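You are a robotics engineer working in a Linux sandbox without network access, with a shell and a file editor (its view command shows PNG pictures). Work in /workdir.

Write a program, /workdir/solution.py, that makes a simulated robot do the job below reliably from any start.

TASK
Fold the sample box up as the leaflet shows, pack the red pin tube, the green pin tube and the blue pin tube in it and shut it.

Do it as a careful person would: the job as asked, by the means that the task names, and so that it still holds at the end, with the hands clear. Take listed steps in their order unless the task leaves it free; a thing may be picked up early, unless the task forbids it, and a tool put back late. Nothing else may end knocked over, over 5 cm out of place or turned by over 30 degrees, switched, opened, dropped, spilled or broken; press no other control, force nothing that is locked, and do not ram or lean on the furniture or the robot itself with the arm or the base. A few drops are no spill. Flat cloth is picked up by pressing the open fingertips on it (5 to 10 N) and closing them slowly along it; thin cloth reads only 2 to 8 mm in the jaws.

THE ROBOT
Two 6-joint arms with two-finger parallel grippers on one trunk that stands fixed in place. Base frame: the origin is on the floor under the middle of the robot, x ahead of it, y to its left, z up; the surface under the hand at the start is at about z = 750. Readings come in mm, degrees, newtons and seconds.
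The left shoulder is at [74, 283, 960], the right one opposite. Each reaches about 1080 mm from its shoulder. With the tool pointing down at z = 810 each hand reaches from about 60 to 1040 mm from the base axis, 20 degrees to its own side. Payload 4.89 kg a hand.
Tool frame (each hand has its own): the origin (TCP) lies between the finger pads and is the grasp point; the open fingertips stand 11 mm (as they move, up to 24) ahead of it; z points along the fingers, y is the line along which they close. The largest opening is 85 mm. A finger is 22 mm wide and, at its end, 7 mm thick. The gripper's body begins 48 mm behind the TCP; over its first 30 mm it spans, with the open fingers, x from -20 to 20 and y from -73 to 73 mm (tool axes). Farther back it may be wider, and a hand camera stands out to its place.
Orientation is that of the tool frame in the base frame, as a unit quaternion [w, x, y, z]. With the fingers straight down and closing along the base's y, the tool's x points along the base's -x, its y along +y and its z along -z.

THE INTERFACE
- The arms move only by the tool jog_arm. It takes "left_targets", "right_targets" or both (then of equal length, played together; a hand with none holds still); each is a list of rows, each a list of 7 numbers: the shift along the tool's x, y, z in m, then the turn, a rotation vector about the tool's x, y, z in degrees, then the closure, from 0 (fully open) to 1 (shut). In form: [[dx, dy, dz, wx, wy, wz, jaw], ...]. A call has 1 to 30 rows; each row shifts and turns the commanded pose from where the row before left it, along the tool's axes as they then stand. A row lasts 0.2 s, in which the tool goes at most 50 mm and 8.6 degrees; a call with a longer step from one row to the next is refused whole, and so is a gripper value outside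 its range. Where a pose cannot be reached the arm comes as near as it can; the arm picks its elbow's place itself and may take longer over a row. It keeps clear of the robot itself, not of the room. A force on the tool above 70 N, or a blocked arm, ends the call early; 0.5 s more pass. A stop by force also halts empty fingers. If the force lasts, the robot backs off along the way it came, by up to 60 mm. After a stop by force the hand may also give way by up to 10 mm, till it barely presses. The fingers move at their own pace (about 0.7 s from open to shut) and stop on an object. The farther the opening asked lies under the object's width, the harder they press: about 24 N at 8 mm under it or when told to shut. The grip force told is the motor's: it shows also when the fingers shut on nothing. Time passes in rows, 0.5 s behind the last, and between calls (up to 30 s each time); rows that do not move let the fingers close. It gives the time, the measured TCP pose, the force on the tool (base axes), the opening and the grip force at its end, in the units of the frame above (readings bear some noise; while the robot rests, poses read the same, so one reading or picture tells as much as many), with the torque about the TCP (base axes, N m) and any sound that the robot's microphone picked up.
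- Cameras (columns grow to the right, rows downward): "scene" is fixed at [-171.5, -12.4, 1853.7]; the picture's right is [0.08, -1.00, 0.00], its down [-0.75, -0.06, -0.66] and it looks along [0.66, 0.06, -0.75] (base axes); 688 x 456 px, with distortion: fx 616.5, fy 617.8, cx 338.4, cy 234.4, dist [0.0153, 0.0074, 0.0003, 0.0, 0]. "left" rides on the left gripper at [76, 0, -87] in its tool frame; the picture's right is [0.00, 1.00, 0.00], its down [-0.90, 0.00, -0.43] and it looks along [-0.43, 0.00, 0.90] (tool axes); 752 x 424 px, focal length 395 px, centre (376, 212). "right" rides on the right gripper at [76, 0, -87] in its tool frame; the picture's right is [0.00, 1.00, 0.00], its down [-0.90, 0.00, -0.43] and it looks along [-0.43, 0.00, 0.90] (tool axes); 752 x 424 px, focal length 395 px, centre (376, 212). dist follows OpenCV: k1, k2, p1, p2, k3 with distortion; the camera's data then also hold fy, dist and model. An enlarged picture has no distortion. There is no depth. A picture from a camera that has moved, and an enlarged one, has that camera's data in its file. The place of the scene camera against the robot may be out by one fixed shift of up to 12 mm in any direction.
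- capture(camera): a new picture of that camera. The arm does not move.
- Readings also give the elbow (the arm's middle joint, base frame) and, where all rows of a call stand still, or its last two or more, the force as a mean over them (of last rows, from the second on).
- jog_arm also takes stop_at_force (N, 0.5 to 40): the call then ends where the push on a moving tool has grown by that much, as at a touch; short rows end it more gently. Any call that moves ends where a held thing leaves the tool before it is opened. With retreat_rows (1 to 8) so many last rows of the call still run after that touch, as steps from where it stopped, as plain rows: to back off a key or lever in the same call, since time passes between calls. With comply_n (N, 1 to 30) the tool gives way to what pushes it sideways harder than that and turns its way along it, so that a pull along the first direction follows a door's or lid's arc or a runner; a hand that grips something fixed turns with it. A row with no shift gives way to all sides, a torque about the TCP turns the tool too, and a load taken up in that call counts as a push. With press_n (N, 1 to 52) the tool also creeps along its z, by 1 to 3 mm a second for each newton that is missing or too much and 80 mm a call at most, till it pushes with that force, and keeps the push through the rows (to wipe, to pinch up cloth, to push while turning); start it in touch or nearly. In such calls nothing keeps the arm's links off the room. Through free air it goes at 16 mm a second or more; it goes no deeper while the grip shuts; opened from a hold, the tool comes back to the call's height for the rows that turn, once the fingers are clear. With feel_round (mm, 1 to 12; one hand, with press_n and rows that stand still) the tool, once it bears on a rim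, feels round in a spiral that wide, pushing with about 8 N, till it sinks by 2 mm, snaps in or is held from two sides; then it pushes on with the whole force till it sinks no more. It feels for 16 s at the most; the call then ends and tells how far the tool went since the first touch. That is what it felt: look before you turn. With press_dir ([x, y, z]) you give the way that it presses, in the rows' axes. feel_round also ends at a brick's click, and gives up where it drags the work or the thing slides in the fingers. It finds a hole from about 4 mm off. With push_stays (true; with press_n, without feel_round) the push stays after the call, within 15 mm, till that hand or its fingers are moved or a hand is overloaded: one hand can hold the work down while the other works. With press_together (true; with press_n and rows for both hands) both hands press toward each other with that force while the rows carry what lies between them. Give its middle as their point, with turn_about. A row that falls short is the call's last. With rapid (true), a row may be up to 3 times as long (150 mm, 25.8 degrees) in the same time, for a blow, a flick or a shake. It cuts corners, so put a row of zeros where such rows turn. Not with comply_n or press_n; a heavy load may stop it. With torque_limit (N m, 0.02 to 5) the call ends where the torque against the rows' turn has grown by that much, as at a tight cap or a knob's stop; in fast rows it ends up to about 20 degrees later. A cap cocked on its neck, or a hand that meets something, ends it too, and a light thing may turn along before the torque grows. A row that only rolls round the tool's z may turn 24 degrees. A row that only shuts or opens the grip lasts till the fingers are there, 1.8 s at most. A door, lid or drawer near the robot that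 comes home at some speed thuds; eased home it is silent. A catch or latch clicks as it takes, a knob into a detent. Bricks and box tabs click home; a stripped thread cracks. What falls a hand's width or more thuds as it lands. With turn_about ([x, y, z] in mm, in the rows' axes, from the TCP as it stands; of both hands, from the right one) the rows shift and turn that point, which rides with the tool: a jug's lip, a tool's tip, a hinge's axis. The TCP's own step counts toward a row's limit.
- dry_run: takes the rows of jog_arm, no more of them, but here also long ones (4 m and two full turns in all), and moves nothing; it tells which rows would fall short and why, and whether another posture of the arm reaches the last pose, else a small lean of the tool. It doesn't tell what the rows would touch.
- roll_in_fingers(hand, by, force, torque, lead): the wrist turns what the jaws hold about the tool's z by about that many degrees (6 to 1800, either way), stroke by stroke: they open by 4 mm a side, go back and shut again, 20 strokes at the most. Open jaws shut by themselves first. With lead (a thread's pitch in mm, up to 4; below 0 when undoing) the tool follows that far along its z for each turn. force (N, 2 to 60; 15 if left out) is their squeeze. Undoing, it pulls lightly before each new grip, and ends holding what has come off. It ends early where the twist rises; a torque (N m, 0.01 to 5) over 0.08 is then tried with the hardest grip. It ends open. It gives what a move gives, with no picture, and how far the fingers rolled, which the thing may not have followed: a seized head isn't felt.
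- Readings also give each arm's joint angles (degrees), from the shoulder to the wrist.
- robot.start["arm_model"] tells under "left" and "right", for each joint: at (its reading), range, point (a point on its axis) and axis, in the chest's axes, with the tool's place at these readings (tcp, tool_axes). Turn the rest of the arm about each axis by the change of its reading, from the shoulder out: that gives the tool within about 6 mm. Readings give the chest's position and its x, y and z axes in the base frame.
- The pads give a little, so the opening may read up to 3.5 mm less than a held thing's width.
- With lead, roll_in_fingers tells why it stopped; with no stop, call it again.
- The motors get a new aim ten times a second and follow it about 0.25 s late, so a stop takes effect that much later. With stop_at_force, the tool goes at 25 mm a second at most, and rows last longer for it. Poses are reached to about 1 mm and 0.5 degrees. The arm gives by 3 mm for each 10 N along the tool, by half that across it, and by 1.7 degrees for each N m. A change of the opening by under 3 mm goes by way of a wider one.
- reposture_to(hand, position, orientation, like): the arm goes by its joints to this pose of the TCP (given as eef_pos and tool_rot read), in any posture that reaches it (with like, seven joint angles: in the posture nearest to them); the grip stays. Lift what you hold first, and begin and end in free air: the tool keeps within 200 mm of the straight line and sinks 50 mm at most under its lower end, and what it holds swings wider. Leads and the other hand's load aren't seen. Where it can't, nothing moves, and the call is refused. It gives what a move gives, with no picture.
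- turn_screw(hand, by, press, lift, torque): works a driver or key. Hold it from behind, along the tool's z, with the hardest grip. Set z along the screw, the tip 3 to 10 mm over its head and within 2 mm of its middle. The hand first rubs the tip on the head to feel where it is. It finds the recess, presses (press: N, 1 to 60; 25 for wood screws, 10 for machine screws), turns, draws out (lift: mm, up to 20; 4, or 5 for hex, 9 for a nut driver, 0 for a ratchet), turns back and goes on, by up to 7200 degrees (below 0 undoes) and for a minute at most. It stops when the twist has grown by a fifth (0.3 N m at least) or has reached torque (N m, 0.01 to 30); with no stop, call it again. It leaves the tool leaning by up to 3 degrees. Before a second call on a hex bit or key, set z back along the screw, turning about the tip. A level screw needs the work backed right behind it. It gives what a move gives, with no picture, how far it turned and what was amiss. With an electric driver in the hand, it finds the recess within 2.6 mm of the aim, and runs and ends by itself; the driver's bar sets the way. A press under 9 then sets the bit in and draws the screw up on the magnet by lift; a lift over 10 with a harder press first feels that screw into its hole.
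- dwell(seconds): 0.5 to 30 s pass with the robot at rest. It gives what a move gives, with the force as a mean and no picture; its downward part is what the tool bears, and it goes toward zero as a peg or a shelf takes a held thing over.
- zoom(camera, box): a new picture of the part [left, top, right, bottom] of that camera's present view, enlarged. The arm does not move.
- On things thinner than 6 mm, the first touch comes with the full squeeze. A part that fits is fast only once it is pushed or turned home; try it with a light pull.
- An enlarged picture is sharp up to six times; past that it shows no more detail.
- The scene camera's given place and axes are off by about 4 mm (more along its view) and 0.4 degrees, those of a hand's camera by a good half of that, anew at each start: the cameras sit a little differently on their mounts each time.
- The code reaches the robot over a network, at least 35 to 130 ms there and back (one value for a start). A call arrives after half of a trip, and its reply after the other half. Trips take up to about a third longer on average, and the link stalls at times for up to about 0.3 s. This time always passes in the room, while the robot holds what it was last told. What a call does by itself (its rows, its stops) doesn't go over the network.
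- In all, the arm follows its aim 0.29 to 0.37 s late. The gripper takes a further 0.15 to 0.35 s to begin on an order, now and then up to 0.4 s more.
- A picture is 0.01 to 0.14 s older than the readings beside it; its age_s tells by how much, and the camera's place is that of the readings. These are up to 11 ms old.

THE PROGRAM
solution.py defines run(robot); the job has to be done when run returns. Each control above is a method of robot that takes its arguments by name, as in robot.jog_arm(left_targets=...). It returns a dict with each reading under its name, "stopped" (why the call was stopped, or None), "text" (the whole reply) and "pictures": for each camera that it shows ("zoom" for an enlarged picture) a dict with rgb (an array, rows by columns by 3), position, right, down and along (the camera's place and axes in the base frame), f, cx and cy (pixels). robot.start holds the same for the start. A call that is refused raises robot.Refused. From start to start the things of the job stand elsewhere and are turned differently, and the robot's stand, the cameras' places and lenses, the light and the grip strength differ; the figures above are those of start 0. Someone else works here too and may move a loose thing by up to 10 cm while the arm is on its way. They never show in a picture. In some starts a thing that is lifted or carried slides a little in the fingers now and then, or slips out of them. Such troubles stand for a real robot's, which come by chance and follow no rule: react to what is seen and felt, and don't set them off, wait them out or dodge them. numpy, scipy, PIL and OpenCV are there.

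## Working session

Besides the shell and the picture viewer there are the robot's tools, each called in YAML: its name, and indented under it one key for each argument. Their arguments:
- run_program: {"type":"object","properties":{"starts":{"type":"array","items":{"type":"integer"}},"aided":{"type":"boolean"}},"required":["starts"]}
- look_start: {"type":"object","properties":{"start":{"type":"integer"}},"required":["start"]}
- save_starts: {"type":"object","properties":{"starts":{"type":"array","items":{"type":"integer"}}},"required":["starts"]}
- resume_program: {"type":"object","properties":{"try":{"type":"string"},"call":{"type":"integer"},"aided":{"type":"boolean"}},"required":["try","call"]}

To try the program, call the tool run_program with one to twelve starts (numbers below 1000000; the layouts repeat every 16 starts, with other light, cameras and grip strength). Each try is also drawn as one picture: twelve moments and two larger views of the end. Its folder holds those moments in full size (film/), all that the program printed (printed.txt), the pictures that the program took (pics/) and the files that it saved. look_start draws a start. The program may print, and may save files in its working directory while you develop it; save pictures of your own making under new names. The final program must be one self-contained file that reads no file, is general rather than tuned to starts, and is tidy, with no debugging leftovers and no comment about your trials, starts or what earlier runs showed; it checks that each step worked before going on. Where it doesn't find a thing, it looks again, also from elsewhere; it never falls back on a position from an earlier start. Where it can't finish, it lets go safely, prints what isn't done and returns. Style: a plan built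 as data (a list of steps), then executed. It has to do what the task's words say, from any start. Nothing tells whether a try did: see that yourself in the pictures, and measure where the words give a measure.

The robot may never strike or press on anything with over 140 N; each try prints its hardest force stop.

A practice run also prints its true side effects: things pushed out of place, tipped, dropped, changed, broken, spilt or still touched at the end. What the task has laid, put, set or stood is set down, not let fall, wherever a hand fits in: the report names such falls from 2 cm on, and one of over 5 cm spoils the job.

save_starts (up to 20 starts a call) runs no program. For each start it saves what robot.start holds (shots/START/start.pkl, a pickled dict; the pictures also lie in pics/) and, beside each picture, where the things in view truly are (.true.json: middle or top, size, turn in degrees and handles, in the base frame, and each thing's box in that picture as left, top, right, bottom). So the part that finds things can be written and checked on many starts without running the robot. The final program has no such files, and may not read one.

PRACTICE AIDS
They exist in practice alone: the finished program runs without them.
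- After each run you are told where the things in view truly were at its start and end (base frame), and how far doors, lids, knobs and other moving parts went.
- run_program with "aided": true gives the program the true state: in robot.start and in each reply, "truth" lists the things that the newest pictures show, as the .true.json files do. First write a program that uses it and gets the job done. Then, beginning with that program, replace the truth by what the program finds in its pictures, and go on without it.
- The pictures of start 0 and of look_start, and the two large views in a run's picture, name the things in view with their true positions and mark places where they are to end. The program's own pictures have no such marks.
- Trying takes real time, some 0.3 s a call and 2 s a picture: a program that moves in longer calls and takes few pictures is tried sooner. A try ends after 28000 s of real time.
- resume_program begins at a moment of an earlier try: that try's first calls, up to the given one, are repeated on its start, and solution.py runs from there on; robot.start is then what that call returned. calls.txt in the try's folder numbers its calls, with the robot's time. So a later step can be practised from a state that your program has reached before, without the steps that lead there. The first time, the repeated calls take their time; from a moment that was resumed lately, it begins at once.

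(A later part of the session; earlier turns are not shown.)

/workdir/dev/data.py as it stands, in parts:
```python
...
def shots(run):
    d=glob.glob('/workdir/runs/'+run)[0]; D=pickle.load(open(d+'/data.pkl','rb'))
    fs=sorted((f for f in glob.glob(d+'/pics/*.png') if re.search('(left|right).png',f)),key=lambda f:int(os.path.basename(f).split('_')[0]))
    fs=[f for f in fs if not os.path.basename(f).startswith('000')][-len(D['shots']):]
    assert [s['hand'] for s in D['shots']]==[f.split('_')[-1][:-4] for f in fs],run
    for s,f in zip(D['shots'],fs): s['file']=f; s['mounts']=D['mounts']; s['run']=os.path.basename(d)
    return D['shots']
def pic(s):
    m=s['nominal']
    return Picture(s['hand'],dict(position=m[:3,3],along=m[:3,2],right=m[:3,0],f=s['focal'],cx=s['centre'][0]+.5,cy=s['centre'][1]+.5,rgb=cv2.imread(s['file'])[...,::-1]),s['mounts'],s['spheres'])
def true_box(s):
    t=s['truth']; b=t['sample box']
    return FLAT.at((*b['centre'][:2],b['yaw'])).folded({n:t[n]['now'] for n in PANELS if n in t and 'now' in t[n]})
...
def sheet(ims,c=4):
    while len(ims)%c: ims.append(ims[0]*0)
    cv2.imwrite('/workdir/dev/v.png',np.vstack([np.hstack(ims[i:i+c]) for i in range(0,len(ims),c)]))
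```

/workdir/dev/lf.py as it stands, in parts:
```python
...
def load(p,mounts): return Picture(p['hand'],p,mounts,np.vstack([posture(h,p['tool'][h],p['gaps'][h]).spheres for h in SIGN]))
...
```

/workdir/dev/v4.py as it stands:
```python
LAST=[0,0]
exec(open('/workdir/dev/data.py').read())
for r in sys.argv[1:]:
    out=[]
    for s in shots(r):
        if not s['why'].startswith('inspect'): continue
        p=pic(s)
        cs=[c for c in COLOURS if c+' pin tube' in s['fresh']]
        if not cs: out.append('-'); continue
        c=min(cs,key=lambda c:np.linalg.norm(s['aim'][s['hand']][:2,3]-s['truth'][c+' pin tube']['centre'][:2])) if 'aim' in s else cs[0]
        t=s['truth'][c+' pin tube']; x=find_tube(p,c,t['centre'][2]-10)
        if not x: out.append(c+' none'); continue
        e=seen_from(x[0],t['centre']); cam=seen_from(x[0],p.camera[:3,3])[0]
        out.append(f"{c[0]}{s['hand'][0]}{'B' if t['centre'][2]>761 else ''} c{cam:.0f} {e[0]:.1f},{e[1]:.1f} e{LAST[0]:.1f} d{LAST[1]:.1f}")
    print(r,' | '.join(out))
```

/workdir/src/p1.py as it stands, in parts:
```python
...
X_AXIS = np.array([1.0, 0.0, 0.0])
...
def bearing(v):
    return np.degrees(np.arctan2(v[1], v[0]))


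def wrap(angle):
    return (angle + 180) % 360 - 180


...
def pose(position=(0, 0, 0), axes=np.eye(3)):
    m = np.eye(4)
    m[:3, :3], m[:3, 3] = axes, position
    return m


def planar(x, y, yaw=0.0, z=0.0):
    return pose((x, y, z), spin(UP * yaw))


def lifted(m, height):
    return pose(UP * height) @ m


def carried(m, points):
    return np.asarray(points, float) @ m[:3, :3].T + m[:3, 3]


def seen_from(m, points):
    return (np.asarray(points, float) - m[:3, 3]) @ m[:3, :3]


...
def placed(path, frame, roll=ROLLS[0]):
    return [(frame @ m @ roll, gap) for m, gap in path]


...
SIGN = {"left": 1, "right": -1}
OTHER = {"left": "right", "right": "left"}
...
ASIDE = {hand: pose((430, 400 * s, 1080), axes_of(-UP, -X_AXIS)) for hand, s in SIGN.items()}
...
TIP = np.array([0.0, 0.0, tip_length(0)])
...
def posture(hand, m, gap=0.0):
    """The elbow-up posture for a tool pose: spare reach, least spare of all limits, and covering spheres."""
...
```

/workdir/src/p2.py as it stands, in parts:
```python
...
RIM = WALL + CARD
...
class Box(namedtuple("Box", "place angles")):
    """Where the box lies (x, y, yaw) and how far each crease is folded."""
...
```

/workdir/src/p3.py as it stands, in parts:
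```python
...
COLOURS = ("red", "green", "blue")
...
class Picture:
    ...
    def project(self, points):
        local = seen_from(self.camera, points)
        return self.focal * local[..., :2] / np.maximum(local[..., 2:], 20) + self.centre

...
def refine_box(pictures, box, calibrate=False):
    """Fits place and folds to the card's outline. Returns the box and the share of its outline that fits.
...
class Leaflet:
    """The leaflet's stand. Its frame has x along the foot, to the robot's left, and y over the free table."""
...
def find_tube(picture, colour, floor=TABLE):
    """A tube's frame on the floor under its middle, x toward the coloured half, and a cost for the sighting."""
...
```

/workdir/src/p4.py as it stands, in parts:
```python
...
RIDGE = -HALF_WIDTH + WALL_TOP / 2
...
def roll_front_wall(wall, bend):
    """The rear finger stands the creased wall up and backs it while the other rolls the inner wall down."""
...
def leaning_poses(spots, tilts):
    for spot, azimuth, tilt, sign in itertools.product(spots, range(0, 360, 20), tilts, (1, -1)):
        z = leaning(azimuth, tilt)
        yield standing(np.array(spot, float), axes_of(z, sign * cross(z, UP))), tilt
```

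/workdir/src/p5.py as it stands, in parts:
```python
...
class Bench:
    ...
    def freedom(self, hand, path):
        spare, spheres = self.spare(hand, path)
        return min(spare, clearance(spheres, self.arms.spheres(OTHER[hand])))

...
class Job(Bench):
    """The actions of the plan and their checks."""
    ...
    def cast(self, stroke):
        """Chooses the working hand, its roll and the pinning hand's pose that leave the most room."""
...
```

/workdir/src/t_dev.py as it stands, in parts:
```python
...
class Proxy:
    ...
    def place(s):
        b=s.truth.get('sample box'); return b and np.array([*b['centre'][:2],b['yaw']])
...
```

View /workdir/runs/050_start0/film.png

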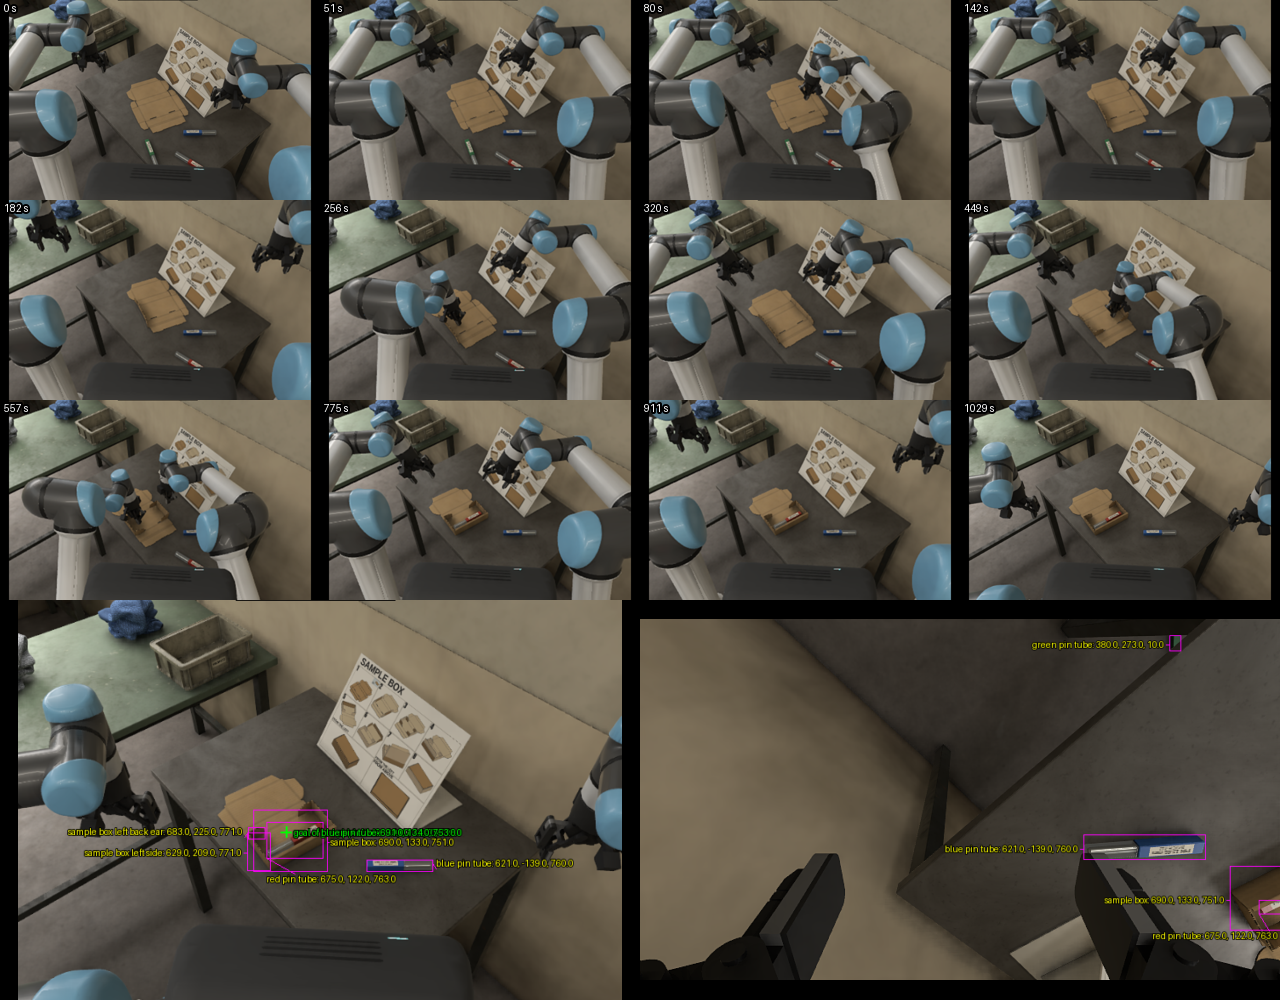

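```bash
cd /workdir/dev; cat > /tmp/a.py <<'EOF'
exec(open('/workdir/dev/data.py').read())
for k in range(6):
    D=pickle.load(open(f'/workdir/runs/050_start{k}/data.pkl','rb'))
    for x in D['states'][:2]:
        st=pickle.loads(x['state']); L=st['leaflet']
        print(k,x['step'][:10],L['frame'][:3,3],round(bearing(L['frame'][:2,0])),round(L['half']),st['rest']['table'],{h:v for h,v in st['mounts'].items()} if x is D['states'][0] else '')
    if k==0:
        s=[s for s in D['shots'] if s['call']==64][0]; m=s['aim'][s['hand']]@pose(X_AXIS*-25); print(m[:3,3],seen_from(L['frame'],m[:3,3]),bearing(m[:2,0]))
EOF
python3 /tmp/a.py; ./l 050_start0 "feel how" "fold up"; python3 v4.py 050_start{0,1,2,3,4,5}
```

```text
0 feel how f [887.2 -31.7 750. ] 40 210 (array([-449.5,  -97.5]), array([214.5, 367.6])) {'left': array([ 1.9, -0.9, -0.7,  0.3, -0.1, -0.5]), 'right': array([ 0.1, -1.1,  3.8,  0.1,  0. ,  0. ])}
0 fold up th [887.2 -31.7 750. ] 40 210 (array([-449.5,  -97.5]), array([214.5, 420. ])) 
[368.6  44.6 871.9] [-348.8  391.4  121.9] -140.08829746489374
1 feel how f [876.3 -55.8 750. ] 44 209 (array([-332.3,  -97.5]), array([266.4, 282.4])) {'left': array([ 3.5,  0.8, -0.4,  0. , -0.3, -0.3]), 'right': array([-0.5, -1.8,  1. ,  0. ,  0.5, -0. ])}
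1 fold up th [876.3 -55.8 750. ] 44 209 (array([-332.3,  -97.5]), array([266.4, 420. ])) 
2 feel how f [1013.6  132.2  750. ] 89 209 (array([-395.7,  -97.5]), array([208.5, 381.9])) {'left': array([ 2.3, -2. ,  3.5, -0.2,  0. ,  0. ]), 'right': array([-1.9,  1.5,  1.5,  0.3, -0.1,  0.2])}
2 fold up th [1013.6  132.2  750. ] 89 209 (array([-395.7,  -97.5]), array([208.5, 420. ])) 
3 feel how f [765.9 -11.6 750. ] 41 209 (array([-254.8,  -97.5]), array([314.6, 420.5])) {'left': array([-0.8,  0. ,  1. , -0. , -0. , -0.2]), 'right': array([-1.3, -1.7,  2.4, -0.2,  0.1,  0.2])}
3 fold up th [765.9 -11.6 750. ] 41 209 (array([-254.8,  -97.5]), array([314.6, 420.5])) 
4 feel how f [975.9 -28.9 750. ] 45 209 (array([-383.5,  -97.5]), array([209. , 405.6])) {'left': array([ 0.3,  3.2,  1.9, -0. , -0.1, -0.2]), 'right': array([ 0.6,  0.2,  2.3,  0. ,  0.1, -0.2])}
4 fold up th [975.9 -28.9 750. ] 45 209 (array([-383.5,  -97.5]), array([209., 420.])) 
5 feel how f [839.2 -11.8 750. ] 46 210 (array([-302.1,  -97.5]), array([246.5, 352.9])) {'left': array([ 0.5,  0. , -1.3, -0.2,  0.1,  0.1]), 'right': array([-1. , -3.4,  2.1, -0.3,  0.1,  0. ])}
5 fold up th [839.2 -11.8 750. ] 46 210 (array([-302.1,  -97.5]), array([246.5, 420. ])) 
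 
## 26 feel how far the table reaches
 ! 29 stopped in row 6 (left hand): the force on the tool changed by as much as was asked; the commanded pose now li [[-0.1, -0.9, 1.2], [0.0, -0.4, 0.0]]
 look 33 t74 [770.1 73.6 -61.8] err [1.1 -0.4 0.2] 
## 33 
050_start0 gr c-98 1.9,1.5 e0.0 d0.0 | red none | rr c100 -2.5,-0.9 e0.0 d0.0 | rrB c-96 0.7,-0.3 e0.0 d0.0
050_start1 rr c-95 2.0,2.2 e0.0 d0.0 | rr c-100 3.4,2.6 e0.0 d0.0 | gr c102 -1.1,-1.6 e0.0 d0.0 | gr c-100 0.9,-0.8 e0.0 d0.0 | br c-98 0.8,1.6 e0.0 d0.0 | br c-97 1.9,-1.7 e0.0 d0.0 | red none | red none | rr c-96 2.5,2.8 e0.0 d0.0 | rrB c-102 0.3,-0.6 e0.0 d0.0 | gr c-96 1.2,-1.2 e0.0 d0.0 | grB c-100 0.5,-1.0 e0.0 d0.0 | bl c-94 3.1,-3.6 e0.0 d0.0 | bl c-97 3.2,-3.2 e0.0 d0.0 | bl c-100 3.5,-2.8 e0.0 d0.0 | bl c-100 3.0,-2.6 e0.0 d0.0 | bl c-99 3.0,-3.4 e0.0 d0.0
050_start2 gr c-92 0.8,1.9 e0.0 d0.0 | gr c-99 1.1,-0.9 e0.0 d0.0
050_start3 rr c101 -4.2,0.3 e0.0 d0.0 | rr c-96 2.9,2.0 e0.0 d0.0 | br c-98 3.6,-0.1 e0.0 d0.0 | br c-103 4.4,-0.2 e0.0 d0.0 | rr c-101 3.0,1.9 e0.0 d0.0 | rrB c-102 2.6,1.4 e0.0 d0.0 | gr c100 -2.4,-1.2 e0.0 d0.0 | grB c102 -2.5,-1.3 e0.0 d0.0 | bl c-103 3.4,1.3 e0.0 d0.0 | blB c97 0.6,-1.5 e0.0 d0.0
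050_start4 br c-94 -0.1,0.8 e0.0 d0.0 | brB c-99 -0.2,0.6 e0.0 d0.0 | rr c-97 1.2,2.0 e0.0 d0.0 | rr c95 -0.6,2.0 e0.0 d0.0 | brB c-104 -0.1,0.6 e0.0 d0.0 | br c98 -1.0,1.1 e0.0 d0.0
050_start5 rr c-96 1.4,-1.4 e0.0 d0.0 | rrB c98 -2.4,0.6 e0.0 d0.0 | rrB c104 -2.3,0.5 e0.0 d0.0 | rrB c105 -2.4,0.4 e0.0 d0.0 | gl c-97 4.0,0.5 e0.0 d0.0 | gl c-101 3.9,0.1 e0.0 d0.0 | glB c-102 3.7,0.6 e0.0 d0.0 | bl c100 -3.5,-0.4 e0.0 d0.0 | red none | blB c102 -2.8,-0.5 e0.0 d0.0 | blB c102 -2.8,-0.6 e0.0 d0.0 | blB c100 -2.9,-0.7 e0.0 d0.0 | blB c101 -2.4,-0.5 e0.0 d0.0
```

```bash
cd /workdir/dev; for k in 0 1 3; do ./f 050_start$k "roll the front" "pack the red"; done; ./f 049_start7 | tail -22; ./f 050_start3 "bring the lid"; grep -h "would meet\|short by" ../runs/050*/log.txt | cut -c1-170
```

```text
## 245 roll the front wall over the ears and lock its tabs
 cast 16 right [-25 46 6] lean 120 40
 ! 254 stopped in row 30 (right hand): the held thing left the tool; the commanded pose is now the measured one [[-2.1, 0.3, 3.9], [-1.3, -0
 ! 255 stopped in row 4 (right hand): the held thing left the tool; the commanded pose is now the measured one [[-1.5, -0.3, 6.5], [-0.7, -2
 ! 256 stopped in row 2 (right hand): the held thing left the tool; the commanded pose is now the measured one [[-0.6, 0, 4], [-0.5, -1.3, -
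 > 261 heard: click, click
 look 272 t736 [691.1 133 -50.9] FW92 WT73 IW102 cpu3.7 err [1.1 -0 0.1] WT83(-9) IW96(+6)(-7)(-6)
## 272 

## 248 roll the front wall over the ears and lock its tabs
 cast 16 right [-25 46 6] lean 120 40
 > 263 heard: click, click
 look 275 t792 [700.1 125.2 -46.1] FW93 WT76 IW98 cpu3.6 err [1.1 -0.8 -0.1] WT86(-10) IW93(+5)
## 275 

## 217 roll the front wall over the ears and lock its tabs
 cast 16 right [25 46 6] lean 60 40
 ! 226 stopped in row 30 (right hand): the held thing left the tool; the commanded pose is now the measured one [[-0.9, 0.1, 5.1], [0.2, 0.3
 ! 227 stopped in row 4 (right hand): the held thing left the tool; the commanded pose is now the measured one [[-1.5, -1.4, 5.2], [-0.8, -0
 > 233 heard: click, click
 look 243 t704 [642.7 191.1 -49.5] FW92 WT78 IW98 cpu2.5 err [0.7 -0.9 -0.5] WT87(-9) IW92(+6)(-7)(-6)
## 243 
## 268 roll the front wall over the ears and lock its tabs
 cast -3 right [45 15 6] lean 120 40
 peek 274 FW33 WT4 IW39 [-0.4 -1.6 0.2] [[-9, -1, 31], [0, -0, 0]] [0.1, 85.2]
 peek 280 4/44 FW50 WT5 IW43 [0.6 -1.6 0.2] [[-6, -0, 31], [-1, -1, 0]] [0.1, 39.8]
 peek 282 8/44 FW63 WT6 IW44 [0.6 -1.6 0.2] [[-6, 0, 31], [-2, -1, 0]] [0.1, 40.5]
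 peek 284 12/44 FW80 WT7 IW46 [0.6 -1.6 0.2] [[-5, 0, 31], [-1, -1, 0]] [0.1, 39.9]
 peek 286 16/44 FW91 WT11 IW60 [0.6 -1.6 0.2] [[-6, -0, 31], [-1, -1, 3]] [0.1, 36.6]
 peek 288 20/44 FW91 WT15 IW86 [0.6 -1.6 0.2] [[-6, -0, 31], [1, -1, 5]] [0.1, 33.2]
 peek 290 24/44 FW88 WT12 IW122 [0.6 -1.6 0.2] [[-3, 1, 29], [0, 0, 4]] [0.1, 24.9]
 peek 292 28/44 FW90 WT19 IW129 [0.6 -1.6 0.2] [[-3, 1, 30], [2, 3, 6]] [0.1, 22.3]
 peek 294 32/44 FW90 WT24 IW127 [0.6 -1.6 0.2] [[-4, 2, 30], [-2, -1, 9]] [0.1, 21.7]
 peek 296 36/44 FW91 WT53 IW124 [0.6 -1.6 0.2] [[-3, 1, 30], [1, -1, 4]] [0.1, 9.9]
 peek 298 40/44 FW91 WT57 IW122 [0.6 -1.6 0.2] [[-3, 1, 30], [2, -0, 3]] [0.1, 9.2]
 peek 300 44/44 FW91 WT58 IW122 [0.6 -1.6 0.2] [[-3, 1, 31], [2, -1, 3]] [0.1, 9.2]
 peek 305 FW91 WT60 IW120 [2 -1.6 0.2] [[-6, -2, 40], [2, 1, 2]] [0.1, 9.2]
 > 306 heard: click, click
 peek 311 2/8 FW89 WT84 IW95 [2 -0.6 0.2] [[-1, 0, 0], [0, 0, 1]] [0.1, 12.5]
 peek 313 4/8 FW89 WT84 IW95 [3 -0.6 0.2] [[1, 0, 0], [-0, 0, -0]] [0.1, 32.2]
 peek 315 6/8 FW89 WT84 IW95 [3 -0.6 0.2] [[-1, 0, -1], [0, -0, -1]] [0.1, 48.6]
 peek 317 8/8 FW89 WT84 IW95 [3 -0.6 0.2] [[-1, -0, -1], [0, 0, 0]] [0.1, 48.6]
 look 324 t776 [696.5 124.1 -45 ] FW89 WT84 IW95 err [0.5 2.1 -0 ] 

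## 298 bring the lid within reach of both hands
 look 311 t846 [543.9 113 -48.9] FW92 WT78 IW98 err [-0.1 -1 0.1] WT85(-7)(-7)(-6)
## 311 fold up the left wing
 cast 46 left [30 155 4] lean -60 15
 look 333 t910 [548 110.9 -48.8] FW92 WT78 IW98 LW95 cpu2 err [0 -1.1 0.2] WT85(-7)(-7)(-6)
## 333 fold up the right wing
 cast 46 right [-30 155 4] lean -120 15
 look 353 t972 [548.7 110.8 -48.8] FW92 WT78 IW98 RW98 LW95 cpu1.8 err [0.7 -1.2 0.2] WT85(-7)(-7)(-6)
## 353 fold up the flap
 cast 42 left [-0 125 6] lean -100 40
 look 373 t1040 [547.4 110.5 -48.8] FW92 WT78 IW98 F50 RW98 LW95 cpu2.1 err [-0.6 -1.5 0.2] WT85(-7)(-7)(-6)
## 373 raise the lid
 cast 36 left [0 -53 44] lean -100 40
 look 389 t1097 [547.5 110.7 -48.8] FW92 WT78 IW98 BW46 L25 F46 RW98 LW96 cpu3.8 err [-0.5 -1.3 0.2] WT85(-7) L21(+4) F53(-7)(-7) RW93(+5)
## 389 shut the lid with its wings and flap inside
 cast 42 left [-0 -53 44] lean -120 40
 ! 404 stopped in row 4 (left hand): the held thing left the tool; the commanded pose is now the measured one [[-0.1, -0.5, 1.1], [0.7, 0.8,
 look 419 t1185 [544.5 107.3 -49 ] FW92 WT78 IW98 BW86 L92 F48 RW84 LW102 cpu7.2 err [0.5 -2.7 0 ] WT85(-7) L97(-5) F83(-35)(-7) RW93(-9) LW
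 cast 42 left [-0 -53 44] lean -120 40
 look 448 t1275 [540.7 104.9 -49.1] FW92 WT78 IW98 BW88 L92 F108 RW78 LW102 cpu6.5 err [0.7 -2.1 -0.1] WT84(-6) L97(-5) F83(+25)(-7) RW93(-1
   > 283 left hand out of reach, approached as far as the arm can: row 29 (row 29: the arm would meet the other arm; short by 31.0 mm and 3.0 degrees)
   > 284 left hand out of reach, approached as far as the arm can: row 1 (row 1: the arm would meet the other arm; short by 32.0 mm and 3.0 degrees)
   > 285 left hand out of reach, approached as far as the arm can: row 1 (row 1: the arm would meet the other arm; short by 4.0 mm and 0.0 degrees)
   > 287 left hand out of reach, approached as far as the arm can: row 3 (row 3: the arm would meet the other arm; short by 4.0 mm and 0.0 degrees)
   > 289 right hand out of reach, approached as far as the arm can: row 9 (row 9: the arm would meet the other arm; short by 19.0 mm and 1.0 degrees)
   > 293 left hand out of reach, approached as far as the arm can: row 5 (row 5: the arm would meet the other arm; short by 5.0 mm and 0.0 degrees)
```

```bash
cd /workdir/dev; cat > /tmp/a.py <<'EOF'
exec(open('/workdir/dev/data.py').read())
class FA:
    def spheres(s,h): return posture(h,s.aim[h],s.gap[h]).spheres
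def job_at(run,step):
    D=pickle.load(open(glob.glob('/workdir/runs/'+run)[0]+'/data.pkl','rb')); st=pickle.loads(next(x for x in D['states'] if x['step'].startswith(step))['state'])
    job=Job.__new__(Job); job.mounts=st['mounts']; job.box=Box(*st['box']); job.leaflet=Leaflet.__new__(Leaflet); job.leaflet.__dict__=st['leaflet']; job.__dict__.update(st['rest']); job.arms=FA(); job.arms.aim=dict(ASIDE); job.arms.gap={h:0 for h in SIGN}; return job
def who(a,b):
    d=np.linalg.norm(a[:, None, :3] - b[None, :, :3], axis=2) - a[:, None, 3] - b[None, :, 3]; return round(d.min()),tuple(map(int,np.unravel_index(d.argmin(),d.shape)))
EOF
tail -n +2 /tmp/a.py >> data.py; cat > /tmp/a.py <<'EOF'
exec(open('/workdir/dev/data.py').read())
for k in range(6):
    j=job_at(f'050_start{k}','roll'); st=roll_front_wall(33,42); c=j.cast(st); fr=j.box.frame
    j.arms.aim[c.worker]=placed(st.legs[0],fr,c.roll)[-1][0]; h=OTHER[c.worker]
    spots = [(x, RIDGE, RIM + 5) for x in (-78, 78)]
    ridge = max((fr @ m for m, _ in leaning_poses(spots, (32,))), key=lambda m: min(j.freedom(h, [(m, 0), (lifted(m, 50), 0)]), 10) - 30 * abs(m[:3, 2] @ fr[:3, 1]))
    print(k,j.box.place,c.worker,'cam',j.arms.aim[c.worker][:3,0]@fr[:3,:3],seen_from(fr,carried(ridge,TIP)),round(wrap(bearing(-ridge[:2,2])-j.box.place[2])),[who(posture(h,lifted(ridge,z)).spheres,j.arms.spheres(c.worker)) for z in (48,8,-22)])
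    if k==2:
        A=posture(h,lifted(ridge,8)).spheres;B=j.arms.spheres(c.worker); print(who(A[21:],B[21:]),who(A[21:],B[:21]),who(A[:21],B[21:]))
S=shots('050_start5'); s=[s for s in S if s['call']==290][0]
print(s['aim']['left'][:3,3],s['aim']['right'][:3,3],who(*(posture(h,s['aim'][h],s['gap'][h]).spheres for h in SIGN)))
EOF
python3 /tmp/a.py
```

```text
0 [689.3 132.  -51.1] right cam [ 1. -0.  0.] [-78.  -53.3  48.6] -180 [(7, (8, 18)), (0, (9, 18)), (-2, (10, 18))]
1 [696.6 125.8 -46.4] right cam [ 1. -0.  0.] [-78.  -53.2  48.6] -180 [(7, (8, 18)), (0, (9, 18)), (-2, (10, 18))]
2 [695.4 113.7  -0.9] right cam [-1. -0.  0.] [ 78.  -53.2  48.6] 40 [(5, (8, 18)), (-1, (9, 18)), (-2, (10, 18))]
(91, (2, 0)) (38, (2, 17)) (115, (10, 0))
3 [639.7 192.4 -49.3] right cam [ 1. -0.  0.] [-78.  -53.2  48.6] -180 [(7, (8, 18)), (0, (9, 18)), (-2, (10, 18))]
4 [693.2 137.1 -46.2] right cam [-1. -0.  0.] [ 78.  -53.3  48.6] 20 [(6, (8, 18)), (0, (9, 18)), (-2, (10, 18))]
5 [703.9 151.2 -46.7] right cam [1. 0. 0.] [-78.  -53.3  48.6] -180 [(7, (8, 18)), (0, (9, 18)), (-2, (10, 18))]
[ 542.2 -123.4  827.8] [ 564.7 -218.4 1069.8] (-5, (17, 2))
```

```bash
cd /workdir/dev; cat > /tmp/a.py <<'EOF'
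exec(open('/workdir/dev/data.py').read())
for k in (0,1,3,5):
    out=[];E=[]
    for s in shots(f'050_start{k}'):
        if not s['step'].startswith('pack'): continue
        p=pic(s); tb=true_box(s)
        for c in COLOURS:
            t=s['truth'].get(c+' pin tube')
            if c+' pin tube' not in s['fresh'] or t['centre'][2]<700: continue
            x=find_tube(p,c,t['centre'][2]-10)
            if not x: continue
            if s['why'].startswith('inspect'):
                if t['centre'][2]>762 and c in s['step']:
                    b,sh=refine_box([p],Box(*s['box']))
                    out.append(f"{c[0]}{s['hand'][0]} box{wrap(b.place-tb.place)} {sh:.2f} rel{seen_from(b.frame,x[0][:3,3])[:2]-seen_from(tb.frame,t['centre'])[:2]} true{seen_from(tb.frame,t['centre'])[:2]}")
            elif s['why'].startswith('look') and t['centre'][2]<762: E.append([*seen_from(x[0],t['centre'])[:2],x[1]])
    print(k,'\n  '.join(out)); print(np.unique(np.round(E),axis=0).tolist())
EOF
python3 /tmp/a.py; cat > /tmp/b.py <<'EOF'
exec(open('/workdir/dev/data.py').read())
ims=[]
for s in shots('050_start5'):
    if s['call'] in (284,378):
        p=pic(s); im=cv2.resize(cv2.imread(s['file']),None,fx=2,fy=2,interpolation=cv2.INTER_CUBIC)
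        for c in COLOURS:
            t=s['truth'][c+' pin tube']; m=planar(*t['centre'][:2],t['yaw']+180,t['centre'][2]-10)
            for x in (-80,-10,77.5):
                cv2.polylines(im,[np.int32((p.project(carried(m,[(x,-10,0),(x,10,0),(x,10,20),(x,-10,20)]))*2+.5)*16)],True,(0,255,255),1,cv2.LINE_AA,4)
        ims.append(im[:,400:1100])
sheet(ims,2)
EOF
python3 /tmp/b.py
```

```text
0 rr box[-0.4 -0.9  0. ] 0.88 rel[-1.2  1.2] true[ -0.9 -18.6]
[[-1.0, 2.0, 2.0], [-1.0, 2.0, 3.0], [-1.0, 3.0, 2.0], [69.0, -2.0, 6.0], [69.0, -1.0, 6.0], [69.0, -1.0, 7.0], [70.0, -1.0, 6.0], [70.0, -1.0, 7.0]]
1 rr box[-0.2 -2.1 -0.3] 0.87 rel[-1.5  2.2] true[  3.2 -19.7]
  gr box[ 0.3 -1.9 -0.3] 0.87 rel[-2.1  2.1] true[0.6 7.8]
[[-4.0, -2.0, 3.0], [-3.0, -2.0, 3.0], [-2.0, -2.0, 3.0]]
3 rr box[-2.  -0.2 -0.5] 0.93 rel[-1.2  0.3] true[  4.2 -19.6]
  gr box[-2.2 -0.1 -0.6] 0.91 rel[-1.2  0.4] true[3.7 7.3]
  bl box[-0.1 -1.6 -0.5] 0.89 rel[-0.9 -0.4] true[-1.1 35.4]
[]
5 rr box[-0.9  0.5 -0.4] 0.88 rel[-1.4  0.8] true[ -4.6 -17.8]
  rr box[-0.8  0.3 -0.5] 0.94 rel[-1.4  0.8] true[ -4.6 -17.8]
  rr box[-0.8  0.1 -0.4] 0.85 rel[-1.6  0.9] true[  3.2 -19.7]
  gl box[-1.7  0.2 -0.5] 0.87 rel[-2.5  0.5] true[ 4.1 10. ]
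  bl box[-1.4  0.4 -0.4] 0.89 rel[-1.9  0.2] true[ 2.9 36.1]
  bl box[-1.4  0.4 -0.4] 0.88 rel[-1.8  0.2] true[ 2.9 36.1]
  bl box[-1.6  0.7 -0.4] 0.89 rel[-1.6 -0. ] true[ 2.9 36.1]
  bl box[-1.3  0.4 -0.4] 0.88 rel[-1.6  0.1] true[ 2.2 36.8]
[[67.0, 3.0, 7.0], [68.0, 3.0, 7.0], [68.0, 3.0, 8.0]]
```

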